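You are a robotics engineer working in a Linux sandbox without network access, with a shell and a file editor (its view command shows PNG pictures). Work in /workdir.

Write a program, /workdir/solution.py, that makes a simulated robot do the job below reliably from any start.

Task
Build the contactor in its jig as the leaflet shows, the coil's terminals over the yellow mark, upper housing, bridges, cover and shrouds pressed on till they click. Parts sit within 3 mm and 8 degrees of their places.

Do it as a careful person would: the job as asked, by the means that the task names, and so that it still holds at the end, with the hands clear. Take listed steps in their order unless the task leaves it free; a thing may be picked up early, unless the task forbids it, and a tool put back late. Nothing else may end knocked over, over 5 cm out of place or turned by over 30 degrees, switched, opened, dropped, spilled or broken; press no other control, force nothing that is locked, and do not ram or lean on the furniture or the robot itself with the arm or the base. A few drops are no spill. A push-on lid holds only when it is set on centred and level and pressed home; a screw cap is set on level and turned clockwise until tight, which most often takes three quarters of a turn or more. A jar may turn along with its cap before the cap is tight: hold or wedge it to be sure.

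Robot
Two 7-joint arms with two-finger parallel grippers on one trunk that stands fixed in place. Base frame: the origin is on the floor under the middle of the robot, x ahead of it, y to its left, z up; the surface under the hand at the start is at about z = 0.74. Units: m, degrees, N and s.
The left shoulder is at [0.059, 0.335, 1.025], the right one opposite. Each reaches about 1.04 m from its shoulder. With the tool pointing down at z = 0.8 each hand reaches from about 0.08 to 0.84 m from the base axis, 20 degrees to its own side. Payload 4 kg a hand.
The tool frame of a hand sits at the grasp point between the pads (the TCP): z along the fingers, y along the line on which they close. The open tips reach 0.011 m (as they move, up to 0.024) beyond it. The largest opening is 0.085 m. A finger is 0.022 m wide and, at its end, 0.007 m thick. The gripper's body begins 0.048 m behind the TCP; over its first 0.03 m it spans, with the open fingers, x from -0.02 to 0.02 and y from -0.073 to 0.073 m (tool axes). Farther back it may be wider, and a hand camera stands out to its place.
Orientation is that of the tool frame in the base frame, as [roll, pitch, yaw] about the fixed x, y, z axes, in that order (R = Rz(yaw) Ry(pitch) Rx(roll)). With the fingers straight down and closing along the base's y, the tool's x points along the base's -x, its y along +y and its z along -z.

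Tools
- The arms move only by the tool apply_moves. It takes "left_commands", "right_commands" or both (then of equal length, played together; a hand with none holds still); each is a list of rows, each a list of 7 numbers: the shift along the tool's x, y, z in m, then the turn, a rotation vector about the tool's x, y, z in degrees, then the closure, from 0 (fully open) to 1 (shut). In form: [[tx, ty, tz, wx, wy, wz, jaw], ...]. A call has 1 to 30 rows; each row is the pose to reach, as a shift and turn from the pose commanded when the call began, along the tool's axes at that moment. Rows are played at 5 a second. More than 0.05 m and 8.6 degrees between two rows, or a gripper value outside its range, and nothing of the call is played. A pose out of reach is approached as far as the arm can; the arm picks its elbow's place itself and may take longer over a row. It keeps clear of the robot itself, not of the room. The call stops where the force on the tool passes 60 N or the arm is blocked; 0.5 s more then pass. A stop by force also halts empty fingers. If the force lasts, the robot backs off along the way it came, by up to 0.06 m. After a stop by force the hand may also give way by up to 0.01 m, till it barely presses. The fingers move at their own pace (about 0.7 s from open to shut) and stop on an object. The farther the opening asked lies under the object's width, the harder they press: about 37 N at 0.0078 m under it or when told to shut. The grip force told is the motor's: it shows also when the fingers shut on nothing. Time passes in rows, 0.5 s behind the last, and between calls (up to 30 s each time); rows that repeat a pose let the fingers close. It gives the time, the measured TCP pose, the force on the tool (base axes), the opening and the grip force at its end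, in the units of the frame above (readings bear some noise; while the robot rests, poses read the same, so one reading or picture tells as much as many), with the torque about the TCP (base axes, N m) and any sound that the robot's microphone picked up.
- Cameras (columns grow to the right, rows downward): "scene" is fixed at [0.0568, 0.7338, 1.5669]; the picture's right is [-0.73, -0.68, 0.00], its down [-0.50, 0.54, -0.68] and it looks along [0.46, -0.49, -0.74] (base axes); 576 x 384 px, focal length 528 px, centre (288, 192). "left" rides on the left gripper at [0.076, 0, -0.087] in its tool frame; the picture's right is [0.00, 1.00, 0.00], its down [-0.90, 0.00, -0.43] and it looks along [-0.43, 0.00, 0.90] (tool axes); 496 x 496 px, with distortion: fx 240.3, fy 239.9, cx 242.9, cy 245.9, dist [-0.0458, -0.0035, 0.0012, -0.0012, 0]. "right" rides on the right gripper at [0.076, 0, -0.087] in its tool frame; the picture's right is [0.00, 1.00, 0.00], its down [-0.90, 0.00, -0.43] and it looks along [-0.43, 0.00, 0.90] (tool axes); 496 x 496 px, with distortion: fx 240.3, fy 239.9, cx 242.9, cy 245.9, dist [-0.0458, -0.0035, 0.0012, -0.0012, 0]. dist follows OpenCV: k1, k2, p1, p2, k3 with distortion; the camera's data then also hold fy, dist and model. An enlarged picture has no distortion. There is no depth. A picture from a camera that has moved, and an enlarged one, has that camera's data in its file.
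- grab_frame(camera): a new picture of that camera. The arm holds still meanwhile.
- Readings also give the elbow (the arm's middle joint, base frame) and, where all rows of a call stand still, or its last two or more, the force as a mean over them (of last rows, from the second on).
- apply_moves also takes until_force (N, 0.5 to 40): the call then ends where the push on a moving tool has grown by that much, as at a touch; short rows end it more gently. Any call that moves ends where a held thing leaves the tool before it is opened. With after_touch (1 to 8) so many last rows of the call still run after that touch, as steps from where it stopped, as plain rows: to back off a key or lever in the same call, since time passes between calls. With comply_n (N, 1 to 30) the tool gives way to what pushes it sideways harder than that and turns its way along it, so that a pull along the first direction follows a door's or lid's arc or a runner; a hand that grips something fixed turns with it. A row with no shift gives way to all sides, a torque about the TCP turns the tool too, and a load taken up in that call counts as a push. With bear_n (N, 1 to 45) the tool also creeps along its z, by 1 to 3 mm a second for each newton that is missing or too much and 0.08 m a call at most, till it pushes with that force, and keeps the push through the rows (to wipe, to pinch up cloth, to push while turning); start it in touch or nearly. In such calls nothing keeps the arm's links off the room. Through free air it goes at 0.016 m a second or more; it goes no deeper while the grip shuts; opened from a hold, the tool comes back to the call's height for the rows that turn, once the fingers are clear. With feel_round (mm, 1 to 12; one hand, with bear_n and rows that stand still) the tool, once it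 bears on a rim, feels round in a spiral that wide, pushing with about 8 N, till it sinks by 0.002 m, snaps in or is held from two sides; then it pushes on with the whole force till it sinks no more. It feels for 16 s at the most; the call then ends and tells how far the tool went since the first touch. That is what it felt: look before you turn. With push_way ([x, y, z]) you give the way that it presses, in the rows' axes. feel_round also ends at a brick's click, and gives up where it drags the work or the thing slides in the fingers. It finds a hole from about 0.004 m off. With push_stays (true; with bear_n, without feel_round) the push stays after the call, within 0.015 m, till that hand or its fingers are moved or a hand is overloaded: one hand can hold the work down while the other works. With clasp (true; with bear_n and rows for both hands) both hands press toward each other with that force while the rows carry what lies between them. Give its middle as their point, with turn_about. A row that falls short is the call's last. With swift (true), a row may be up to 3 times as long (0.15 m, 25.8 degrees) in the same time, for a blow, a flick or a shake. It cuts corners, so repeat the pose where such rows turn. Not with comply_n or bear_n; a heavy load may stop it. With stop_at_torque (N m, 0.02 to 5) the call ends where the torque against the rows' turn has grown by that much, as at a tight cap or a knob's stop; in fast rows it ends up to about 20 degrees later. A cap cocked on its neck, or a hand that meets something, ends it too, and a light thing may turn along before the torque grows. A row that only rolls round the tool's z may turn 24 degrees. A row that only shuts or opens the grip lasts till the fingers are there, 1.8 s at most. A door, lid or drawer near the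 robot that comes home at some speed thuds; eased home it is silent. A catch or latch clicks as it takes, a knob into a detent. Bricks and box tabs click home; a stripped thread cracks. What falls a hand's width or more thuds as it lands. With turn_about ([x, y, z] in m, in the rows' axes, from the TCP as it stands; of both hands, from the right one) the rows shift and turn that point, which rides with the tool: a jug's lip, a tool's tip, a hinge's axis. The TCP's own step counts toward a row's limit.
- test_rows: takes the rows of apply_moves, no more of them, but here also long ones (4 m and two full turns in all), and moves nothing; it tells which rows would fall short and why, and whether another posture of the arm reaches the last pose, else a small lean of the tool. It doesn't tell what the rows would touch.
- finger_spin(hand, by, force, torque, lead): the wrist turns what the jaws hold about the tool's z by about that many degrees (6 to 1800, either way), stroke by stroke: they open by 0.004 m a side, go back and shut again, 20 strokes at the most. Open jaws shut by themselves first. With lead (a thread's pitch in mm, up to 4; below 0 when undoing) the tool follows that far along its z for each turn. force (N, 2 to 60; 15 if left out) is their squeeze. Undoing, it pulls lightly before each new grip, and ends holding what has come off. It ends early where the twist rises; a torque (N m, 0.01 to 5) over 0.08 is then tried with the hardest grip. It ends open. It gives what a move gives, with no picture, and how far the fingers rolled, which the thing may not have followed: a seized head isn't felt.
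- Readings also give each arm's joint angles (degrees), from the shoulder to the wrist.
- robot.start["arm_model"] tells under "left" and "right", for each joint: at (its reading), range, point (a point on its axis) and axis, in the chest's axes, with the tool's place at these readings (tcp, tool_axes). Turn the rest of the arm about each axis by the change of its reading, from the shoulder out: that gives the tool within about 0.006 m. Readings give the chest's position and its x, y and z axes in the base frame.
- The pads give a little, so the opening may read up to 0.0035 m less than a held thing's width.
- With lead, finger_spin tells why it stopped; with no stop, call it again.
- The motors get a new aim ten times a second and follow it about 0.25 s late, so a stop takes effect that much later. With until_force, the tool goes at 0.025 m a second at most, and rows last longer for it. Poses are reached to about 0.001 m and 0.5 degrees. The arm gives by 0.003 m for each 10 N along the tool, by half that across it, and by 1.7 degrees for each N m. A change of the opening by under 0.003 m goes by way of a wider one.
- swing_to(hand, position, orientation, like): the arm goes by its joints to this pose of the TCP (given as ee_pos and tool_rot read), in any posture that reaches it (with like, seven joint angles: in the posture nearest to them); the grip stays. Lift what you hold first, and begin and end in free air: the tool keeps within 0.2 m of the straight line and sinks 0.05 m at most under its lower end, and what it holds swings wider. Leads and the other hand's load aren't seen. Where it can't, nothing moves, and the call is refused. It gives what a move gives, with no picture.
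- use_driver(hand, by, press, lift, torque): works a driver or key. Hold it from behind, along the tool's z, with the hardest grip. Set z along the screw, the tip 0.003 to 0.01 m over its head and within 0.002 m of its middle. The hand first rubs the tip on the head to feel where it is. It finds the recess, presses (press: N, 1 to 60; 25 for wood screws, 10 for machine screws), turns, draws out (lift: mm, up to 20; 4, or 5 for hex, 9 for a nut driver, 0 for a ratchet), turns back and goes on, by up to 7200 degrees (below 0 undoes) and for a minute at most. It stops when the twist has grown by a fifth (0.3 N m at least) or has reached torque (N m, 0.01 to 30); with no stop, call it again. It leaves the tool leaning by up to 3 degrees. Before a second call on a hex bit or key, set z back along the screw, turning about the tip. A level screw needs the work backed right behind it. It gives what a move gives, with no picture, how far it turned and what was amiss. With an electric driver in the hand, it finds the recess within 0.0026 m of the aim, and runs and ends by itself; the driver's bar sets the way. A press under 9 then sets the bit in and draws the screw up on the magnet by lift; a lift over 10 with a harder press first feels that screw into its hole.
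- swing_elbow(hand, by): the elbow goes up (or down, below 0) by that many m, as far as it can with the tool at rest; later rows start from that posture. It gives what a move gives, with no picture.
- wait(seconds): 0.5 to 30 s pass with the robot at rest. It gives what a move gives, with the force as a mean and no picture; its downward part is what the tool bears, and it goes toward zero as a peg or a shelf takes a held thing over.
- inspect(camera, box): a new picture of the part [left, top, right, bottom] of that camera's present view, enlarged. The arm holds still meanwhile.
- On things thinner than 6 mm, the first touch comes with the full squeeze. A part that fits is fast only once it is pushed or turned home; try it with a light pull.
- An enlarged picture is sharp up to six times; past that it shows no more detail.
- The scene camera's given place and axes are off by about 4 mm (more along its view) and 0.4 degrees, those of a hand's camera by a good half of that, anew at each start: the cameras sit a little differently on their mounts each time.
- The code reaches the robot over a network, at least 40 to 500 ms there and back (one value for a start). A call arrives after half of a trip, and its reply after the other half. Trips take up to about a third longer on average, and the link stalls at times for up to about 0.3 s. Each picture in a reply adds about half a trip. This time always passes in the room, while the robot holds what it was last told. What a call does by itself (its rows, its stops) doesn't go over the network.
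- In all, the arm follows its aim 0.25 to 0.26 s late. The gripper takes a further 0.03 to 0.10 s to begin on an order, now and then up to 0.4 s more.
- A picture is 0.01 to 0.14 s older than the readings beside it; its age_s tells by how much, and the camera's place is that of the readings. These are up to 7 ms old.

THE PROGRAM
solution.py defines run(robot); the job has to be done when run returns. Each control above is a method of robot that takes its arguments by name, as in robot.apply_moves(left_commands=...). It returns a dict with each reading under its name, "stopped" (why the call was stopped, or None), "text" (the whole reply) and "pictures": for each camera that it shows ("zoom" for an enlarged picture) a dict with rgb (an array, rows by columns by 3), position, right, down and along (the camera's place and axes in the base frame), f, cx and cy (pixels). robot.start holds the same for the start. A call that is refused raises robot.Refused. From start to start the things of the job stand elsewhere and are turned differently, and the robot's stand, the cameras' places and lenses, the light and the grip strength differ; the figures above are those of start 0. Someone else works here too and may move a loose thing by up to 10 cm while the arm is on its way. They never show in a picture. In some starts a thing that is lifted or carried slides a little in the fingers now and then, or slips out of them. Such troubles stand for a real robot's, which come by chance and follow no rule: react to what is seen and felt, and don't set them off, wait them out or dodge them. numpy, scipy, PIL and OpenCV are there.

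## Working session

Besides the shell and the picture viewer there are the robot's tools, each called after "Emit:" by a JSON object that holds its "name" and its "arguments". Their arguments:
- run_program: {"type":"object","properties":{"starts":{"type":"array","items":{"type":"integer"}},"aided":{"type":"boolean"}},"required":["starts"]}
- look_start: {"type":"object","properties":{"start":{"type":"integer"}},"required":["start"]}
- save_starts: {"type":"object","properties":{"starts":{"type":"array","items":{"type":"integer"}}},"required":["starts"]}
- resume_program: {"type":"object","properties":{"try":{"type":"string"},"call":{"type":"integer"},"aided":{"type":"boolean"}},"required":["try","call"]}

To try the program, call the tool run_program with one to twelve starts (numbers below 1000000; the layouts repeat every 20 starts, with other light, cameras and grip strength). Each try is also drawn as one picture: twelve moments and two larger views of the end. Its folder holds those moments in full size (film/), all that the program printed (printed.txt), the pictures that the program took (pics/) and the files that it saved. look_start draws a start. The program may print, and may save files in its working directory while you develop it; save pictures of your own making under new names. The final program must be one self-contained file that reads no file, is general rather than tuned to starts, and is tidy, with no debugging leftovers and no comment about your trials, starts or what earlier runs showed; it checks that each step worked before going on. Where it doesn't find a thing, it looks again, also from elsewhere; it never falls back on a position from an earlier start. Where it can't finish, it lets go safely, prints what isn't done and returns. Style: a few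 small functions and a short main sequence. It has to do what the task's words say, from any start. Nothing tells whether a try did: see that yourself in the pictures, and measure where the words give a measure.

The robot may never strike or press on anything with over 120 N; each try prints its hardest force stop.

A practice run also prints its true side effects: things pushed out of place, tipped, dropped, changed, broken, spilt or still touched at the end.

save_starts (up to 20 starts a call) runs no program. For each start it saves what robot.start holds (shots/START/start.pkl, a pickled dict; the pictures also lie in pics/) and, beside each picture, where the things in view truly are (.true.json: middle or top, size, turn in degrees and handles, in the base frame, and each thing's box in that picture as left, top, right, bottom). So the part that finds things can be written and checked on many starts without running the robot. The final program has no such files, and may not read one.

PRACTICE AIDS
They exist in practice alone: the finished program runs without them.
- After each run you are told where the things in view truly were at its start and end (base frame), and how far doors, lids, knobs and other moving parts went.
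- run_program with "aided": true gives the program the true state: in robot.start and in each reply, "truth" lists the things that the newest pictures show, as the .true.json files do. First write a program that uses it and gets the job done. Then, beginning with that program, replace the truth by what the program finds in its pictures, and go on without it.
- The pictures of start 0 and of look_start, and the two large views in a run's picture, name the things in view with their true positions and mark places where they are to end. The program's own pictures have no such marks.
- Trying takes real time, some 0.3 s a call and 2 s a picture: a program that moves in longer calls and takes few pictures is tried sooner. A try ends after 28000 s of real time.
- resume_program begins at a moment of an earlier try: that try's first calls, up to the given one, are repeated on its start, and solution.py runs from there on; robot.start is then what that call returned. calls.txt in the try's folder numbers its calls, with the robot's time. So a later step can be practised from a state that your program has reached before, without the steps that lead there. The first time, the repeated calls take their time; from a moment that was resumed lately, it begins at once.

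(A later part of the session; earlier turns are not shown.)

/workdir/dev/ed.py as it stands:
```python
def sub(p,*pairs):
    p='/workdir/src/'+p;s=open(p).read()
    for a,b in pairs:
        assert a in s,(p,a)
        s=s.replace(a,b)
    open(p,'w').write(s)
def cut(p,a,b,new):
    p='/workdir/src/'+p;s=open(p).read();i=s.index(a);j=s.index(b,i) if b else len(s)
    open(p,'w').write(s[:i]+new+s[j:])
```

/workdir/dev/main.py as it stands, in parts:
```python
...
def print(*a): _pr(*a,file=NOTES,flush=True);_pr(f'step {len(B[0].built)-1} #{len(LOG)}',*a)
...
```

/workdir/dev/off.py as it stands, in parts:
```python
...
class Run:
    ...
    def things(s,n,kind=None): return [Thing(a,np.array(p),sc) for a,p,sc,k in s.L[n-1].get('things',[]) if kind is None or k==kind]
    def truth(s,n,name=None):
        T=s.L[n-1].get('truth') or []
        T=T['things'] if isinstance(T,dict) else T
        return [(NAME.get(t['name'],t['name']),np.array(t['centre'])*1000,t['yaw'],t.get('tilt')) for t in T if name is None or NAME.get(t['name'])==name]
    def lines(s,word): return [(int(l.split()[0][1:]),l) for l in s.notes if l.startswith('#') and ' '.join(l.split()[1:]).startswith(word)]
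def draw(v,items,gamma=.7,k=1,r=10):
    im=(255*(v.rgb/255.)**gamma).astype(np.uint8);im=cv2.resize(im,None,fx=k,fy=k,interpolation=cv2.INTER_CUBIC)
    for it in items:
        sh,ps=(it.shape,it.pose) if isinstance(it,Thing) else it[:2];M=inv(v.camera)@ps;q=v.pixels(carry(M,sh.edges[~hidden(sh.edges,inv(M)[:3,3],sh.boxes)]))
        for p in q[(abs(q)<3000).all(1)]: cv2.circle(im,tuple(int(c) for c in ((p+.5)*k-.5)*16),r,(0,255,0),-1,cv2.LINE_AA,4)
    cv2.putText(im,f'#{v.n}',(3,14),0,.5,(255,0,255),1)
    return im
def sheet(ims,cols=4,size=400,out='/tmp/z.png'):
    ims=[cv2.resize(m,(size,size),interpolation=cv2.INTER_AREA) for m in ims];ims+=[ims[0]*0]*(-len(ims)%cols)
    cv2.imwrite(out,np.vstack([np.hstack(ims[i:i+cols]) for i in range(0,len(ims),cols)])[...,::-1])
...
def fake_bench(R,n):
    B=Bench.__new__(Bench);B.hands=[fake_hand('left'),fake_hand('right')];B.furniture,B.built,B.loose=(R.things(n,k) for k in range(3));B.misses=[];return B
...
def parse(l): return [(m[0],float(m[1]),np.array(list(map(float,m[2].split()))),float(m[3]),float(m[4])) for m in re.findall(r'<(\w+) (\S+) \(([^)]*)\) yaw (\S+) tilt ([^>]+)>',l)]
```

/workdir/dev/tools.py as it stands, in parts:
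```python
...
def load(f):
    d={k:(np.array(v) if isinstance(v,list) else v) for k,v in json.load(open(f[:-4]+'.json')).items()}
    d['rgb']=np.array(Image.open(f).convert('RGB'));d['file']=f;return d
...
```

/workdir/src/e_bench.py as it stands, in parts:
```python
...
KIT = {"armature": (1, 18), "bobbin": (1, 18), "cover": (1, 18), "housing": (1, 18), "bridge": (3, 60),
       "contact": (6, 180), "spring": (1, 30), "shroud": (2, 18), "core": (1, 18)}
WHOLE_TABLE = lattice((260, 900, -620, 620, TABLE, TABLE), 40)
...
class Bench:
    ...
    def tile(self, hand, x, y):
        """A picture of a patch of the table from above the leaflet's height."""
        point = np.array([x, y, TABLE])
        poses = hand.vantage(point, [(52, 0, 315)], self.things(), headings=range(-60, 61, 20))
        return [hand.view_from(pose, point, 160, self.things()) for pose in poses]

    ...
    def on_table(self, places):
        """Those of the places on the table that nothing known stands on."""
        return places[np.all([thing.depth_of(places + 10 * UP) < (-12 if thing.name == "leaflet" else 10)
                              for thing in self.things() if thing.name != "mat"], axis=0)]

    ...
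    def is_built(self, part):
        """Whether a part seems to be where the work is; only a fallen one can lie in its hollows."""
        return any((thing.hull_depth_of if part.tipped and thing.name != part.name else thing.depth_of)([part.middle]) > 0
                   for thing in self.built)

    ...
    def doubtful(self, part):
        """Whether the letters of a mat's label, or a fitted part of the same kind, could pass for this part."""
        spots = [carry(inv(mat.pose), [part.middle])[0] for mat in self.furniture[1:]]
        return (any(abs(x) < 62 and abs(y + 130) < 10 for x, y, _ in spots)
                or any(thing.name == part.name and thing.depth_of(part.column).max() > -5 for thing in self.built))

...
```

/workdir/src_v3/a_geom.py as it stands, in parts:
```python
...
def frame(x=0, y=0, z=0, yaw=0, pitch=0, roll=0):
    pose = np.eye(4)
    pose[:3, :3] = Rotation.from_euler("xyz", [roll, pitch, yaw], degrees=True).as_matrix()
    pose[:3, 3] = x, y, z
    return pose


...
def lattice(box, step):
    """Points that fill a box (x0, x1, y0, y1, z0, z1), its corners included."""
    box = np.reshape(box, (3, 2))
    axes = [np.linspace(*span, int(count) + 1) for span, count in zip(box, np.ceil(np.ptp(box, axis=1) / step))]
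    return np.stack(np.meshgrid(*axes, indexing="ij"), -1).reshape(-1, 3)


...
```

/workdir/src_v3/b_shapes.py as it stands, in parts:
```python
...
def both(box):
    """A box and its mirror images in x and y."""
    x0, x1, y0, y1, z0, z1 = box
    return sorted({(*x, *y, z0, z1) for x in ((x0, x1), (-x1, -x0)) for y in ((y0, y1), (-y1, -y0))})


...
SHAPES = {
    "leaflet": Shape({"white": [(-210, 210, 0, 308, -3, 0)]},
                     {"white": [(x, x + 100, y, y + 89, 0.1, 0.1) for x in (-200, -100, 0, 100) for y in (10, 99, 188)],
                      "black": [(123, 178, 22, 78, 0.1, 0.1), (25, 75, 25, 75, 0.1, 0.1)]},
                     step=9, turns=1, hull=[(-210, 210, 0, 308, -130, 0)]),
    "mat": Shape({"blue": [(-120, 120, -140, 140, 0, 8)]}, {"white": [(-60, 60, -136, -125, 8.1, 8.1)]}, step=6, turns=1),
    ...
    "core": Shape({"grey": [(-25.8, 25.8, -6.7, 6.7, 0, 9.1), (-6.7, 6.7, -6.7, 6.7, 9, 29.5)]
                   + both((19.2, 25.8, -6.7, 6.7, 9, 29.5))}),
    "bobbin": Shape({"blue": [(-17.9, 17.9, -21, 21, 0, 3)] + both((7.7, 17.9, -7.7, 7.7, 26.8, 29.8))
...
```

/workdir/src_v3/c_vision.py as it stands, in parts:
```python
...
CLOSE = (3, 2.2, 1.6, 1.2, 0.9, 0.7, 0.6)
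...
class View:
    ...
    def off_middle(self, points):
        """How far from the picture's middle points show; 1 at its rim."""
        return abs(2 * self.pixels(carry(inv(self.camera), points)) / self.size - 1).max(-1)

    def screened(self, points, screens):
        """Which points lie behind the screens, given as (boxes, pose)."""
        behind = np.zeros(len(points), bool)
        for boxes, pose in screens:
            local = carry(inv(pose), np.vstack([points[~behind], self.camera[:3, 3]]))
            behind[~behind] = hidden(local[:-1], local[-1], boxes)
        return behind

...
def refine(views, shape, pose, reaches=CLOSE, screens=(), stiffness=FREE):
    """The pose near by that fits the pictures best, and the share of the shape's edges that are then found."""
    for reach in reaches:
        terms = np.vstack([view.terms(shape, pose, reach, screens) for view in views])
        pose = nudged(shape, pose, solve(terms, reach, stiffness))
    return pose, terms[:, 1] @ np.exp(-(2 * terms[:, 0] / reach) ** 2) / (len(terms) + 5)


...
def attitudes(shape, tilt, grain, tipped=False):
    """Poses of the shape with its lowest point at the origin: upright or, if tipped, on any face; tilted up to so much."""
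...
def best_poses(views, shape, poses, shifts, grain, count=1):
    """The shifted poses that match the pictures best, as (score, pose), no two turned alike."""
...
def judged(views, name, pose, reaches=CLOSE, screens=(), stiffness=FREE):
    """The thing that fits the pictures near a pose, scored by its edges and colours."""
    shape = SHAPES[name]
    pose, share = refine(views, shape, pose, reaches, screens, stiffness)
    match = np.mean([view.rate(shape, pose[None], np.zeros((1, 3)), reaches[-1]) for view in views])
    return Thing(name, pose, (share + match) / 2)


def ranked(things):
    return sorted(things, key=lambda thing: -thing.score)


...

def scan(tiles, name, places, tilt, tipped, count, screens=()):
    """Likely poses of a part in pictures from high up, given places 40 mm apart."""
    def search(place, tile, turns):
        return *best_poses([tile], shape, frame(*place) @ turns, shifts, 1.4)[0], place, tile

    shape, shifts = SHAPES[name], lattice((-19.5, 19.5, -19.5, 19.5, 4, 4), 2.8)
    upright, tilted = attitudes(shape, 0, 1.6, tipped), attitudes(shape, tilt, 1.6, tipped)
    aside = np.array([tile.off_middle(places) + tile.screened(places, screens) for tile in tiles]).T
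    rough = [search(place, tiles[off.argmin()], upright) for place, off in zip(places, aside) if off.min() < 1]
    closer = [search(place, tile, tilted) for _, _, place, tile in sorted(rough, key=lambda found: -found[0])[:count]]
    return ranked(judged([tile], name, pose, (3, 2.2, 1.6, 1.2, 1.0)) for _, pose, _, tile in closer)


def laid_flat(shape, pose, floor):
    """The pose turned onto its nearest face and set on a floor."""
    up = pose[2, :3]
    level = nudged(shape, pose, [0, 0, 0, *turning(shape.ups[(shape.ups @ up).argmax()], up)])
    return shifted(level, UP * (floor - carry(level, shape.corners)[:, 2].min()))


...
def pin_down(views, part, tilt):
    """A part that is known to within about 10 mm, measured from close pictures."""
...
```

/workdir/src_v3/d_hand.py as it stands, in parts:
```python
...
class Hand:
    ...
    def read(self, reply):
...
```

View /tmp/z.png

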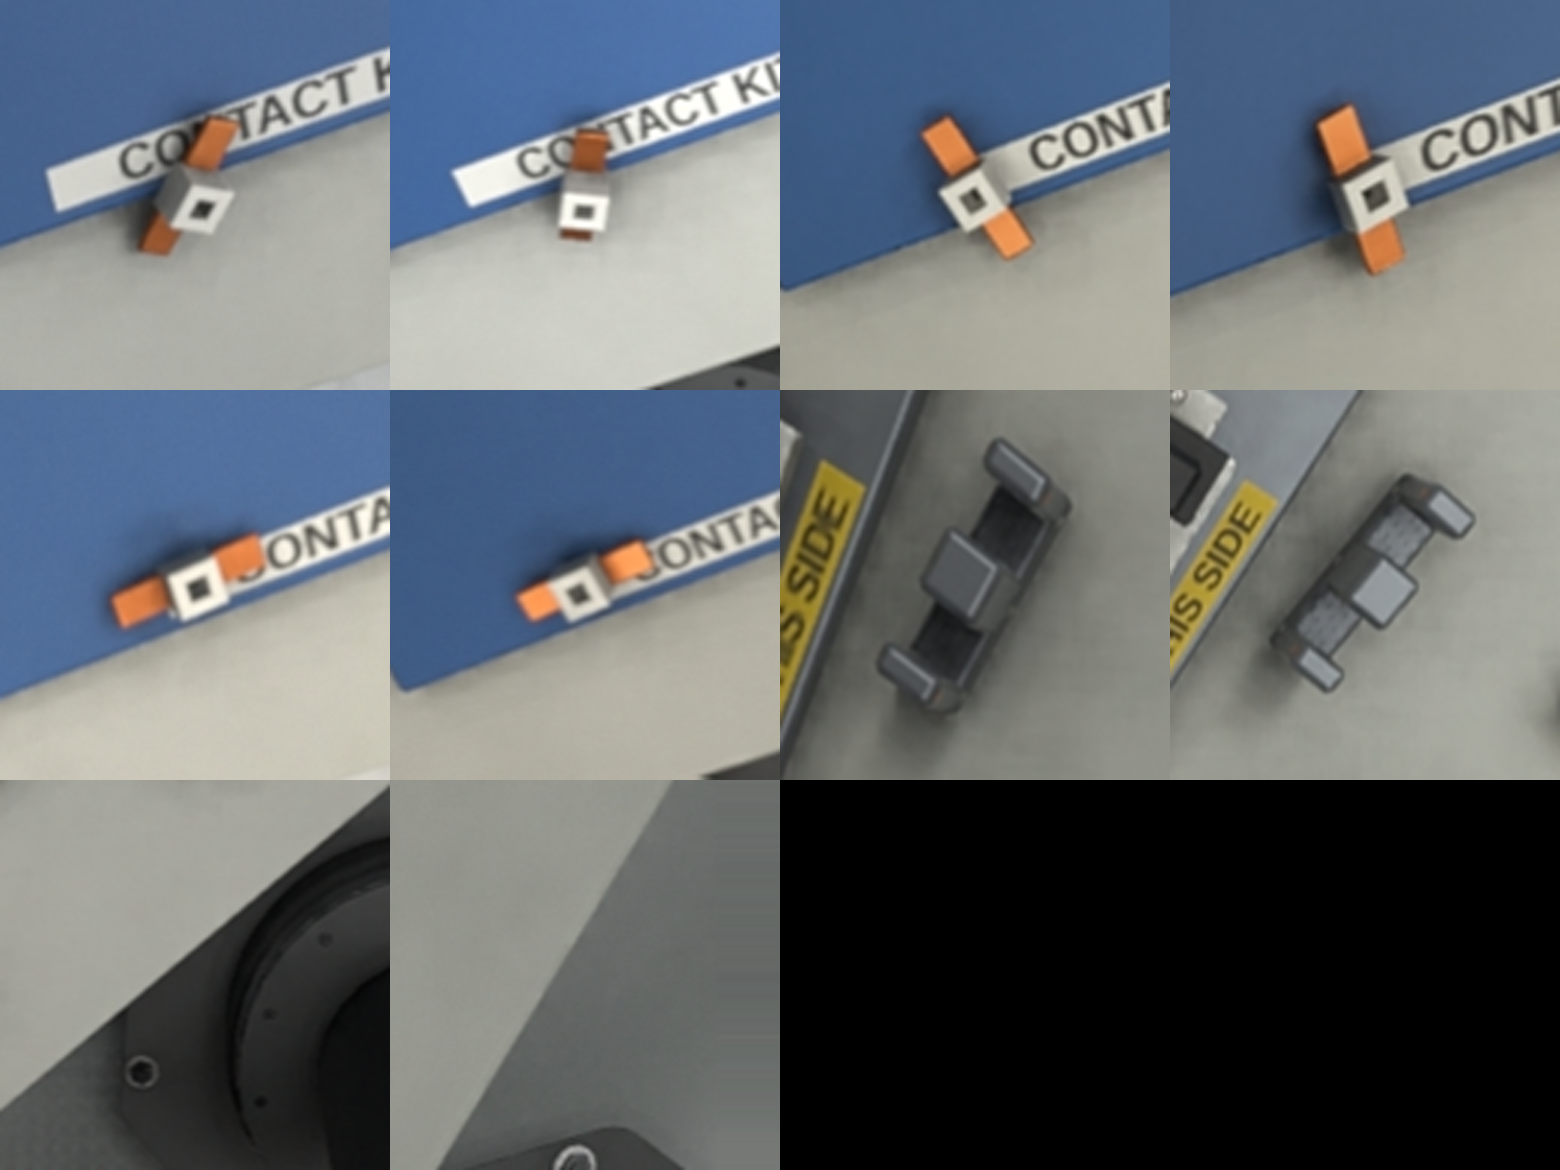

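```bash
cd /workdir; cat > dev/t_cand.py <<'E'
exec(open('/workdir/dev/off.py').read())
def truths(R):
    first=R.lines('== 0')[0][0];T={}
    for n in range(1,21):
        for t in R.truth(n):
            if t[0] in KIT and not any(k[0]==t[0] and norm(np.array(k[1])-t[1])<3 for k in T): T[t[0],tuple(t[1])]=t
    T=list(T.values())
    T+=[(p.name,p.middle,0,0) for p in R.things(first+1,2) if p.name=='shroud' and not any(norm((p.middle-t[1])[:2])<12 for t in T)]
    return T
def cands(d,names=KIT):
    R=Run(d.split('/')[-1]);first=R.lines('== 0')[0][0]
    tiles=[v for v in (R[n] for n in range(1,21)) if v.f>250]
    B=fake_bench(R,first+1);B.loose=[];T=truths(R);out=[]
    scr=[(l.shape.hull,l.pose) for l in B.furniture[:1]]
    for name in names:
        count,tilt=KIT[name]
        for p in scan(tiles,name,B.on_table(WHOLE_TABLE),tilt,False,14+4*count,scr):
            if any(o[0]==name and norm(o[3]-p.middle)<15 for o in out): continue
            at=[t[0] for t in T if norm((p.middle-t[1])[:2])<(10 if t[0]==name else 25)]
            out.append((name,p.score,'TRUE' if name in at else 'on '+at[0] if at else 'label' if B.doubtful(p) else 'built' if B.is_built(p) else 'else',p.middle,p.pose))
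    return R.name,out,T
if __name__=='__main__':
    from multiprocessing import Pool
    cv2.setNumThreads(1)
    with Pool(2) as P: res=P.map(cands,sorted(glob.glob('/workdir/runs/02[01]*')))
    pickle.dump(res,open('/tmp/cand.pkl','wb'))
E
cat > /tmp/b.py <<'E'
import pickle,numpy as np,collections
res=pickle.load(open('/tmp/cand.pkl','rb'));S=collections.defaultdict(list)
for run,out,T in res:
    for name,sc,kind,m,pose in out: S[name,kind.split()[0]].append((round(sc,2),run[9:],kind[3:] if kind[:2]=='on' else tuple(int(x) for x in m[:2])))
    for t in T:
        if not any(o[0]==t[0] and np.linalg.norm((o[3]-t[1])[:2])<10 for o in out): print('no candidate',run,t)
for k in sorted(S):
    a=sorted(S[k],reverse=k[1]!='TRUE');print(k,len(a),[(float(x[0]),)+x[1:] for x in a[:3]])
E
time OMP_NUM_THREADS=1 python dev/t_cand.py; python /tmp/b.py
```

```text
no candidate 020_start17 ('contact', array([ 630., -424.,  753.]), -47.0, 27)
no candidate 021_start113 ('core', array([459.,  88., 755.]), -96.0, 0)
no candidate 021_start114 ('contact', array([419., -30., 747.]), -60.0, 0)
('armature', 'TRUE') 18 [(0.46, '107', (601, 319)), (0.52, '19', (454, 399)), (0.53, '100', (365, 345))]
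('armature', 'built') 18 [(0.27, '10', (591, -3)), (0.23, '17', (643, 1)), (0.23, '16', (616, 1))]
('armature', 'else') 139 [(0.37, '16', (914, 216)), (0.36, '113', (919, 421)), (0.35, '2', (919, 424))]
('armature', 'label') 2 [(0.28, '18', (438, 323)), (0.22, '10', (491, 259))]
('armature', 'on') 65 [(0.31, '16', 'housing'), (0.28, '107', 'housing'), (0.28, '101', 'housing')]
('bobbin', 'TRUE') 17 [(0.49, '114', (474, 215)), (0.51, '104', (479, 294)), (0.51, '17', (530, 34))]
('bobbin', 'else') 175 [(0.35, '101', (799, 159)), (0.27, '15', (363, 332)), (0.26, '16', (677, -399))]
('bobbin', 'label') 2 [(0.13, '104', (438, -228)), (0.04, '19', (479, 240))]
('bobbin', 'on') 47 [(0.28, '18', 'core'), (0.25, '19', 'bridge'), (0.23, '18', 'bridge')]
('bridge', 'TRUE') 51 [(0.55, '113', (451, -319)), (0.6, '18', (606, -122)), (0.61, '114', (425, 68))]
('bridge', 'built') 18 [(0.41, '19', (605, 60)), (0.41, '10', (605, 60)), (0.4, '100', (555, 161))]
('bridge', 'else') 90 [(0.49, '107', (451, -199)), (0.38, '15', (316, -223)), (0.38, '114', (876, 205))]
('bridge', 'label') 82 [(0.62, '10', (484, -230)), (0.54, '2', (379, -216)), (0.54, '12', (483, -160))]
('bridge', 'on') 106 [(0.59, '12', 'contact'), (0.57, '104', 'contact'), (0.56, '15', 'contact')]
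('contact', 'TRUE') 104 [(0.17, '16', (730, -279)), (0.39, '2', (559, -278)), (0.48, '16', (386, -54))]
('contact', 'built') 59 [(0.57, '100', (545, 151)), (0.56, '16', (545, 0)), (0.56, '106', (544, -47))]
('contact', 'else') 136 [(0.57, '12', (476, 208)), (0.57, '114', (423, -39)), (0.55, '17', (633, -434))]
('contact', 'label') 33 [(0.42, '101', (326, 236)), (0.42, '100', (429, 414)), (0.41, '106', (427, -319))]
('contact', 'on') 100 [(0.54, '104', 'bridge'), (0.5, '12', 'bridge'), (0.49, '18', 'bridge')]
('core', 'TRUE') 16 [(0.46, '19', (745, -30)), (0.52, '10', (465, 94)), (0.55, '18', (500, 211))]
('core', 'built') 52 [(0.62, '15', (490, -64)), (0.58, '100', (574, 123)), (0.57, '17', (622, -28))]
('core', 'else') 76 [(0.54, '105', (737, 48)), (0.53, '100', (572, 302)), (0.53, '10', (471, 202))]
('core', 'label') 40 [(0.63, '12', (480, 377)), (0.62, '101', (326, 233)), (0.6, '12', (480, 398))]
('core', 'on') 75 [(0.6, '100', 'housing'), (0.59, '113', 'housing'), (0.59, '106', 'housing')]
('cover', 'TRUE') 17 [(0.57, '106', (680, 248)), (0.58, '101', (751, 257)), (0.58, '2', (429, 486))]
('cover', 'built') 35 [(0.43, '17', (641, 0)), (0.41, '15', (494, -18)), (0.4, '17', (638, -17))]
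('cover', 'else') 133 [(0.23, '107', (255, -405)), (0.23, '106', (279, -400)), (0.22, '19', (302, -212))]
('cover', 'on') 36 [(0.43, '12', 'housing'), (0.42, '101', 'housing'), (0.41, '107', 'housing')]
('housing', 'TRUE') 19 [(0.45, '17', (440, 189)), (0.51, '15', (368, 27)), (0.52, '19', (569, 432))]
('housing', 'built') 78 [(0.45, '15', (499, -17)), (0.45, '114', (541, 21)), (0.43, '104', (590, 78))]
('housing', 'else') 159 [(0.42, '114', (361, 164)), (0.38, '113', (520, 359)), (0.38, '101', (560, 192))]
('housing', 'label') 1 [(0.4, '10', (488, 240))]
('housing', 'on') 7 [(0.29, '114', 'cover'), (0.29, '10', 'bridge'), (0.27, '101', 'cover')]
('shroud', 'TRUE') 34 [(0.7, '19', (480, -300)), (0.71, '17', (747, 17)), (0.71, '2', (368, -165))]
('shroud', 'built') 41 [(0.59, '19', (599, 42)), (0.57, '10', (604, 41)), (0.55, '106', (557, -76))]
('shroud', 'else') 121 [(0.49, '2', (609, 355)), (0.49, '16', (323, 602)), (0.49, '114', (404, -398))]
('shroud', 'label') 80 [(0.67, '104', (427, -198)), (0.65, '105', (438, 272)), (0.65, '104', (424, 344))]
('shroud', 'on') 10 [(0.56, '2', 'housing'), (0.54, '12', 'contact'), (0.52, '10', 'bridge')]
('spring', 'TRUE') 17 [(0.55, '114', (369, 408)), (0.57, '19', (757, 199)), (0.62, '100', (572, 586))]
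('spring', 'built') 32 [(0.48, '16', (548, -57)), (0.47, '16', (614, 16)), (0.47, '15', (514, -57))]
('spring', 'else') 22 [(0.48, '10', (462, 233)), (0.44, '114', (396, 172)), (0.44, '113', (476, 369))]
('spring', 'label') 23 [(0.48, '106', (419, 194)), (0.47, '2', (350, 308)), (0.47, '100', (426, 401))]
('spring', 'on') 166 [(0.53, '12', 'contact'), (0.53, '10', 'bridge'), (0.52, '10', 'contact')]
real	2m12.689s
user	4m4.722s
sys	0m3.935s
```

```bash
cd /workdir; python - <<'E'
exec(open('dev/ed.py').read())
cut('c_vision.py','def scan(tiles','def laid_flat','''def scan(tiles, name, places, tilt, tipped, count, screens=()):
    """Likely poses of a part in pictures from high up, given places 40 mm apart."""
    def search(place, views, turns, heights, count):
        shifts = lattice((-19.5, 19.5, -19.5, 19.5, *heights), (2.8, 2.8, 8))
        return best_poses(views, shape, frame(*place) @ turns, shifts, 1.4, count)

    shape, cells = SHAPES[name], []
    upright, tilted = attitudes(shape, 0, 1.6, tipped), attitudes(shape, tilt, 1.6, tipped)
    aside = np.array([tile.off_middle(places) + tile.screened(places, screens) for tile in tiles]).T
    for place, off in zip(places, aside):
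        views = [tiles[k] for k in np.argsort(off)[:2] if off[k] < max(0.9, off.min() + 0.01)]
        if off.min() < 1:
            cells.append((search(place, views[:1], upright, (4, 4), 1)[0][0], place, views))
    return ranked(judged(views, name, pose, CLOSE[:5]) for _, place, views in sorted(cells, key=lambda cell: -cell[0])[:count]
                  for _, pose in search(place, views, tilted, (0, 8), 3))


''')
E
time OMP_NUM_THREADS=1 python dev/t_cand.py; python /tmp/b.py
```

```text
no candidate 021_start113 ('core', array([459.,  88., 755.]), -96.0, 0)
('armature', 'TRUE') 18 [(0.3, '15', (600, 40)), (0.53, '19', (451, 403)), (0.55, '103', (516, 97))]
('armature', 'built') 29 [(0.2, '17', (659, 3)), (0.2, '15', (494, -24)), (0.2, '106', (558, -94))]
('armature', 'else') 163 [(0.37, '16', (917, 216)), (0.36, '2', (917, 423)), (0.35, '113', (916, 420))]
('armature', 'label') 3 [(0.21, '18', (434, 323)), (0.17, '18', (449, 297)), (0.14, '114', (377, 280))]
('armature', 'on') 95 [(0.28, '16', 'housing'), (0.27, '10', 'housing'), (0.26, '100', 'housing')]
('bobbin', 'TRUE') 20 [(0.21, '105', (451, 0)), (0.22, '100', (400, 166)), (0.28, '18', (719, 359))]
('bobbin', 'else') 221 [(0.37, '101', (799, 160)), (0.29, '101', (814, 160)), (0.25, '16', (759, 372))]
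('bobbin', 'label') 2 [(-0.04, '19', (479, 240)), (-0.08, '19', (479, 268))]
('bobbin', 'on') 79 [(0.22, '104', 'contact'), (0.22, '103', 'contact'), (0.2, '18', 'contact')]
('bridge', 'TRUE') 56 [(0.29, '18', (505, -319)), (0.34, '100', (537, 0)), (0.35, '106', (479, -142))]
('bridge', 'built') 30 [(0.39, '113', (574, 100)), (0.39, '104', (556, 106)), (0.39, '100', (556, 145))]
('bridge', 'else') 107 [(0.41, '15', (319, -239)), (0.4, '101', (804, 171)), (0.37, '114', (886, 205))]
('bridge', 'label') 108 [(0.56, '10', (480, -225)), (0.53, '2', (379, -211)), (0.53, '16', (425, 201))]
('bridge', 'on') 155 [(0.54, '104', 'contact'), (0.54, '101', 'contact'), (0.53, '17', 'contact')]
('contact', 'TRUE') 115 [(0.25, '105', (451, -79)), (0.31, '16', (729, -279)), (0.39, '10', (483, -39))]
('contact', 'built') 79 [(0.56, '100', (542, 91)), (0.52, '16', (545, 6)), (0.52, '104', (544, 100))]
('contact', 'else') 167 [(0.48, '101', (797, 164)), (0.47, '104', (441, -235)), (0.46, '114', (425, -39))]
('contact', 'label') 45 [(0.43, '101', (326, 260)), (0.39, '16', (427, 240)), (0.39, '101', (331, -268))]
('contact', 'on') 125 [(0.47, '18', 'bridge'), (0.47, '18', 'bridge'), (0.46, '19', 'bridge')]
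('core', 'TRUE') 17 [(0.15, '16', (481, 77)), (0.52, '19', (746, -30)), (0.53, '10', (463, 94))]
('core', 'built') 85 [(0.57, '104', (572, 72)), (0.55, '100', (574, 124)), (0.52, '17', (643, 15))]
('core', 'else') 134 [(0.51, '101', (560, 175)), (0.5, '2', (654, 351)), (0.5, '106', (614, 129))]
('core', 'label') 48 [(0.65, '101', (325, 236)), (0.63, '15', (329, 227)), (0.62, '18', (427, -231))]
('core', 'on') 126 [(0.55, '12', 'housing'), (0.55, '12', 'housing'), (0.54, '2', 'housing')]
('cover', 'TRUE') 18 [(0.39, '107', (832, 321)), (0.55, '103', (611, 231)), (0.58, '17', (559, 192))]
('cover', 'built') 47 [(0.42, '17', (640, 1)), (0.4, '103', (591, -73)), (0.38, '113', (541, 122))]
('cover', 'else') 180 [(0.25, '19', (796, 280)), (0.24, '107', (284, -247)), (0.23, '106', (286, -252))]
('cover', 'on') 42 [(0.41, '12', 'housing'), (0.38, '16', 'housing'), (0.38, '16', 'housing')]
('housing', 'TRUE') 21 [(0.27, '15', (359, 23)), (0.32, '16', (679, 166)), (0.37, '2', (636, 360))]
('housing', 'built') 120 [(0.44, '104', (589, 74)), (0.42, '114', (542, 19)), (0.41, '2', (542, 86))]
('housing', 'else') 325 [(0.37, '114', (361, 165)), (0.35, '17', (444, 205)), (0.35, '107', (693, 240))]
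('housing', 'label') 2 [(0.34, '10', (488, 239)), (0.22, '17', (479, 209))]
('housing', 'on') 10 [(0.25, '101', 'cover'), (0.23, '101', 'cover'), (0.21, '101', 'cover')]
('shroud', 'TRUE') 35 [(0.29, '103', (616, -468)), (0.66, '17', (635, -223)), (0.67, '18', (413, -175))]
('shroud', 'built') 60 [(0.53, '100', (556, 109)), (0.52, '19', (603, 11)), (0.51, '104', (554, 79))]
('shroud', 'else') 320 [(0.51, '16', (323, 603)), (0.5, '103', (601, -480)), (0.47, '2', (277, 640))]
('shroud', 'label') 100 [(0.65, '101', (325, 236)), (0.64, '16', (425, 218)), (0.63, '16', (425, 240))]
('shroud', 'on') 26 [(0.52, '10', 'bridge'), (0.44, '114', 'housing'), (0.44, '10', 'housing')]
('spring', 'TRUE') 17 [(0.56, '19', (756, 199)), (0.58, '114', (369, 408)), (0.6, '100', (573, 586))]
('spring', 'built') 31 [(0.47, '12', (593, 156)), (0.43, '16', (548, -57)), (0.43, '113', (560, 142))]
('spring', 'else') 22 [(0.43, '101', (519, 163)), (0.43, '10', (499, 254)), (0.42, '12', (759, 310))]
('spring', 'label') 23 [(0.48, '106', (419, 194)), (0.47, '2', (350, 308)), (0.46, '16', (425, 243))]
('spring', 'on') 171 [(0.52, '12', 'contact'), (0.52, '114', 'contact'), (0.5, '16', 'contact')]
real	5m24.777s
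user	10m9.090s
sys	0m3.189s
```

```bash
cd /workdir; cat > /tmp/b.py <<'E'
import pickle,numpy as np,collections
res=pickle.load(open('/tmp/cand.pkl','rb'));S=collections.defaultdict(list)
for run,out,T in res:
    for name,sc,kind,m,pose in out:
        if kind!='TRUE': S[name,kind.split()[0]].append((round(sc,2),run[9:]))
    for t in T:
        c=[o for o in out if o[0]==t[0] and np.linalg.norm((o[3]-t[1])[:2])<10]
        if not c: print('no candidate',run,t)
        else: S[t[0],'TRUE'].append((round(c[0][1],2),run[9:]))
for name in sorted({k[0] for k in S}):
    print(name,' | '.join(k[1]+' '+' '.join(f'{x[0]:.2f}' for x in sorted(S[k],reverse=k[1]!='TRUE')[:3]) for k in sorted(S) if k[0]==name))
E
python /tmp/b.py; cat > /tmp/a.py <<'E'
exec(open('/workdir/dev/off.py').read())
ims=[]
for run in ['020_start10','020_start16','021_start104','020_start19']:
    R=Run(run)
    for n,l in R.lines('close'):
        p=parse(l)
        if p[0][0]=='core':
            V=[R[n-1],R[n]];part=[t for t in R.things(n,2) if t.name=='core'][0];s=pin_down(V,part,18)
            print(s,[round(refine([v],s.shape,s.pose,(.6,))[1],2) for v in V])
            for v in V: ims.append(draw(v,[s],k=2,r=12)[146:-146,146:-146])
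sheet(ims,4,400)
E
python /tmp/a.py
```

```text
no candidate 021_start113 ('core', array([459.,  88., 755.]), -96.0, 0)
armature TRUE 0.53 0.55 0.56 | built 0.20 0.20 0.20 | else 0.37 0.36 0.35 | label 0.21 0.17 0.14 | on 0.28 0.27 0.26
bobbin TRUE 0.49 0.49 0.50 | else 0.37 0.29 0.25 | label -0.04 -0.08 | on 0.22 0.22 0.20
bridge TRUE 0.65 0.67 0.69 | built 0.39 0.39 0.39 | else 0.41 0.40 0.37 | label 0.56 0.53 0.53 | on 0.54 0.54 0.53
contact TRUE 0.55 0.56 0.58 | built 0.56 0.52 0.52 | else 0.48 0.47 0.46 | label 0.43 0.39 0.39 | on 0.47 0.47 0.46
core TRUE 0.52 0.53 0.53 | built 0.57 0.55 0.52 | else 0.51 0.50 0.50 | label 0.65 0.63 0.62 | on 0.55 0.55 0.54
cover TRUE 0.55 0.58 0.60 | built 0.42 0.40 0.38 | else 0.25 0.24 0.23 | on 0.41 0.38 0.38
housing TRUE 0.54 0.54 0.55 | built 0.44 0.42 0.41 | else 0.37 0.35 0.35 | label 0.34 0.22 | on 0.25 0.23 0.21
shroud TRUE 0.66 0.67 0.68 | built 0.53 0.52 0.51 | else 0.51 0.50 0.47 | label 0.65 0.64 0.63 | on 0.52 0.44 0.44
spring TRUE 0.56 0.58 0.60 | built 0.47 0.43 0.43 | else 0.43 0.43 0.42 | label 0.48 0.47 0.46 | on 0.52 0.52 0.50
<core 0.41 (463.5 93.2 754.7) yaw -36.1 tilt 0.0> [np.float64(0.52), np.float64(0.5)]
<core 0.40 (483.9 70.2 754.7) yaw 169.5 tilt 0.0> [np.float64(0.55), np.float64(0.45)]
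<core 0.36 (502.5 341.5 762.7) yaw 178.7 tilt 0.0> [np.float64(0.52), np.float64(0.42)]
<core 0.41 (747.0 -29.8 754.7) yaw 49.9 tilt 0.0> [np.float64(0.6), np.float64(0.43)]
```

View /tmp/z.png

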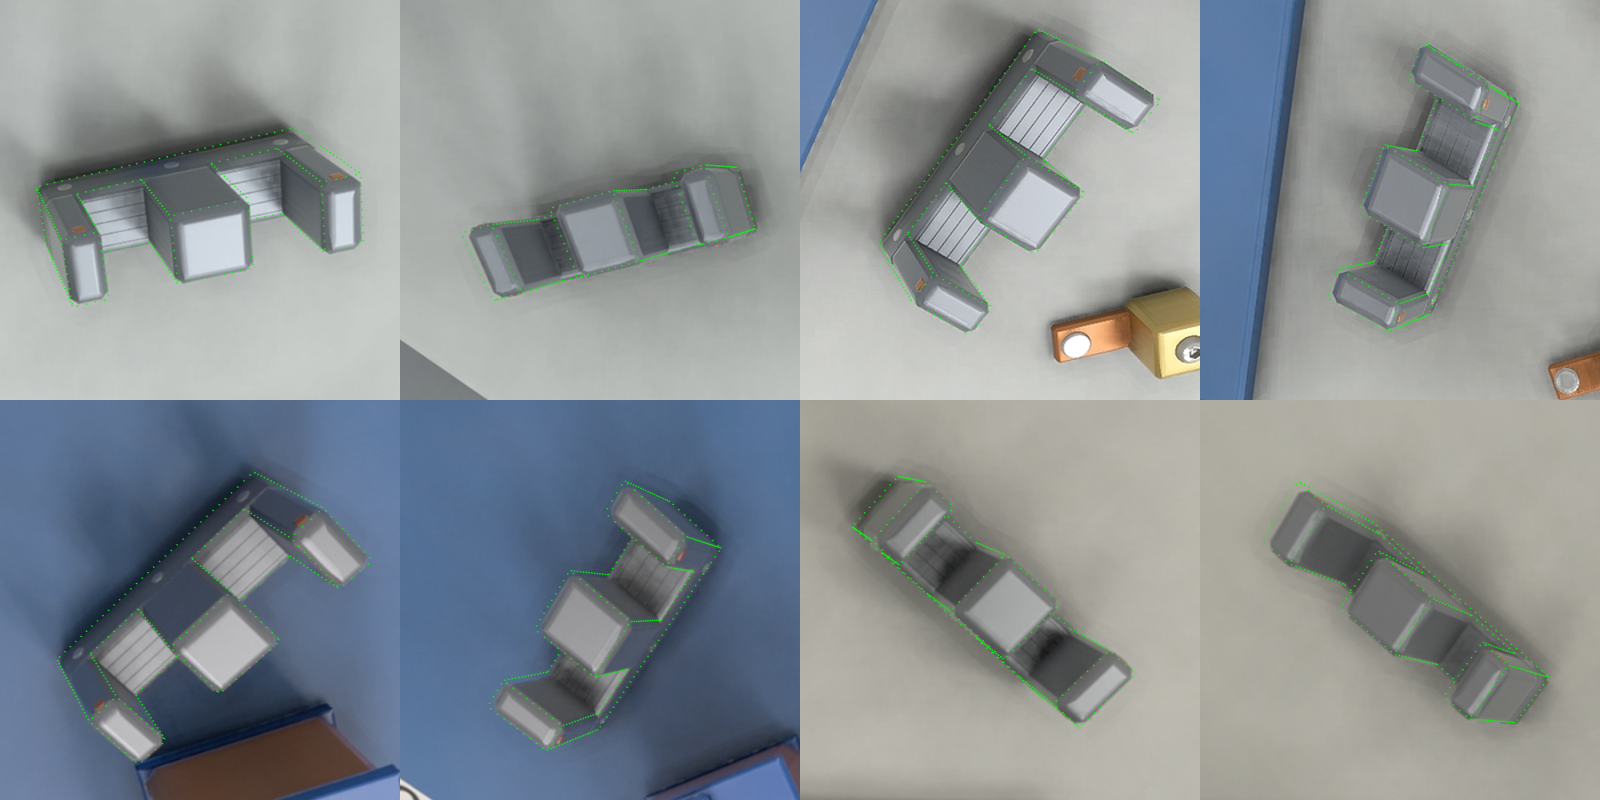

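```bash
cd /workdir; python - <<'E'
exec(open('dev/ed.py').read())
sub('b_shapes.py',('''                   + both((19.2, 25.8, -6.7, 6.7, 9, 29.5))}),''','''                   + both((19.2, 25.8, -6.7, 6.7, 9, 29.5))},
                  {"steel": [(-5.5, 5.5, -5.5, 5.5, 29.7, 29.7)] + both((20.6, 24.4, -5.5, 5.5, 29.7, 29.7))
                   + both((6.9, 19, -5.7, 5.7, 9.2, 9.2))}),'''))
E
cat > /tmp/c.py <<'E'
__name__='x'
exec(open('/workdir/dev/t_cand.py').read())
import importlib
sc=[]
for d in sorted(glob.glob('/workdir/runs/02[01]*')):
    run,out,T=cands(d,['core']);R=Run(run)
    best={}
    for o in out: best.setdefault(o[2].split()[0],round(o[1],2))
    for n,l in R.lines('close'):
        if parse(l)[0][0]=='core':
            V=[R[n-1],R[n]];part=[t for t in R.things(n,2) if t.name=='core'][0];s=pin_down(V,part,18)
    print(run,{k:float(v) for k,v in best.items()},s,s.middle-[t for t in T if t[0]=='core'][0][1])
E
python /tmp/c.py
```

```text
020_start10 {'TRUE': 0.57, 'built': 0.51, 'on': 0.51, 'label': 0.47, 'else': 0.37} <core 0.46 (463.6 93.1 754.7) yaw 143.9 tilt 0.0> [-0.45  0.15 -0.25]
020_start12 {'label': 0.58, 'on': 0.55, 'TRUE': 0.55, 'built': 0.46, 'else': 0.39} <core 0.47 (531.5 503.3 762.7) yaw 56.1 tilt 0.0> [-0.54  0.27 -0.25]
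020_start15 {'TRUE': 0.64, 'label': 0.63, 'on': 0.57, 'built': 0.48, 'else': 0.45} <core 0.43 (509.9 181.2 762.7) yaw 28.2 tilt 0.0> [-0.07  0.22 -0.25]
020_start16 {'TRUE': 0.65, 'label': 0.59, 'built': 0.48, 'on': 0.48, 'else': 0.42} <core 0.49 (483.7 70.1 754.8) yaw 170.4 tilt 0.0> [-0.31  0.13 -0.25]
020_start17 {'TRUE': 0.64, 'built': 0.5, 'label': 0.49, 'on': 0.46, 'else': 0.33} <core 0.43 (503.8 319.2 762.7) yaw 135.1 tilt 0.0> [-0.15  0.18 -0.25]
020_start18 {'TRUE': 0.61, 'label': 0.6, 'on': 0.47, 'built': 0.45, 'else': 0.42} <core 0.40 (501.7 213.0 762.7) yaw -141.2 tilt 0.0> [-0.32  0.01 -0.25]
020_start19 {'TRUE': 0.56, 'label': 0.5, 'built': 0.47, 'on': 0.45, 'else': 0.33} <core 0.42 (746.7 -30.1 754.8) yaw -130.0 tilt 0.0> [-0.31 -0.12 -0.25]
020_start2 {'label': 0.6, 'TRUE': 0.58, 'on': 0.47, 'built': 0.46, 'else': 0.39} <core 0.45 (399.3 102.0 754.8) yaw 127.1 tilt 0.0> [ 0.28 -0.01 -0.25]
021_start100 {'TRUE': 0.63, 'label': 0.52, 'on': 0.47, 'built': 0.47, 'else': 0.44} <core 0.45 (688.9 266.0 762.7) yaw 168.2 tilt 0.0> [-0.14  0.02 -0.25]
021_start101 {'label': 0.63, 'TRUE': 0.62, 'else': 0.5, 'on': 0.48, 'built': 0.45} <core 0.46 (332.2 -7.6 754.8) yaw 69.0 tilt 0.0> [ 0.18 -0.58 -0.25]
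021_start103 {'TRUE': 0.52, 'label': 0.49, 'built': 0.48, 'on': 0.47, 'else': 0.4} <core 0.42 (684.6 -62.5 754.8) yaw -174.8 tilt 0.0> [-0.41  0.45 -0.25]
021_start104 {'TRUE': 0.62, 'label': 0.59, 'built': 0.48, 'on': 0.42, 'else': 0.42} <core 0.45 (502.3 341.3 762.7) yaw -1.4 tilt 0.0> [-0.67  0.3  -0.25]
021_start105 {'TRUE': 0.61, 'label': 0.6, 'built': 0.52, 'on': 0.49, 'else': 0.3} <core 0.45 (686.3 151.8 762.8) yaw 163.5 tilt 0.0> [-0.67 -0.23 -0.25]
021_start106 {'TRUE': 0.56, 'label': 0.49, 'on': 0.48, 'built': 0.47, 'else': 0.42} <core 0.46 (503.9 267.2 762.7) yaw 70.9 tilt 0.0> [-0.12  0.17 -0.25]
021_start107 {'TRUE': 0.62, 'label': 0.59, 'on': 0.44, 'else': 0.41} <core 0.46 (452.4 -41.1 754.7) yaw 116.4 tilt 0.0> [ 0.37 -0.11 -0.25]
021_start113 {'TRUE': 0.64, 'label': 0.57, 'on': 0.48, 'built': 0.45, 'else': 0.42} <core 0.23 (286.3 -51.3 770.0) yaw -172.0 tilt 14.5> [-172.66 -139.32   15.04]
021_start114 {'TRUE': 0.62, 'label': 0.62, 'on': 0.5, 'built': 0.46, 'else': 0.35} <core 0.46 (496.4 352.0 762.7) yaw -60.0 tilt 0.0> [ 0.45 -0.05 -0.25]
```

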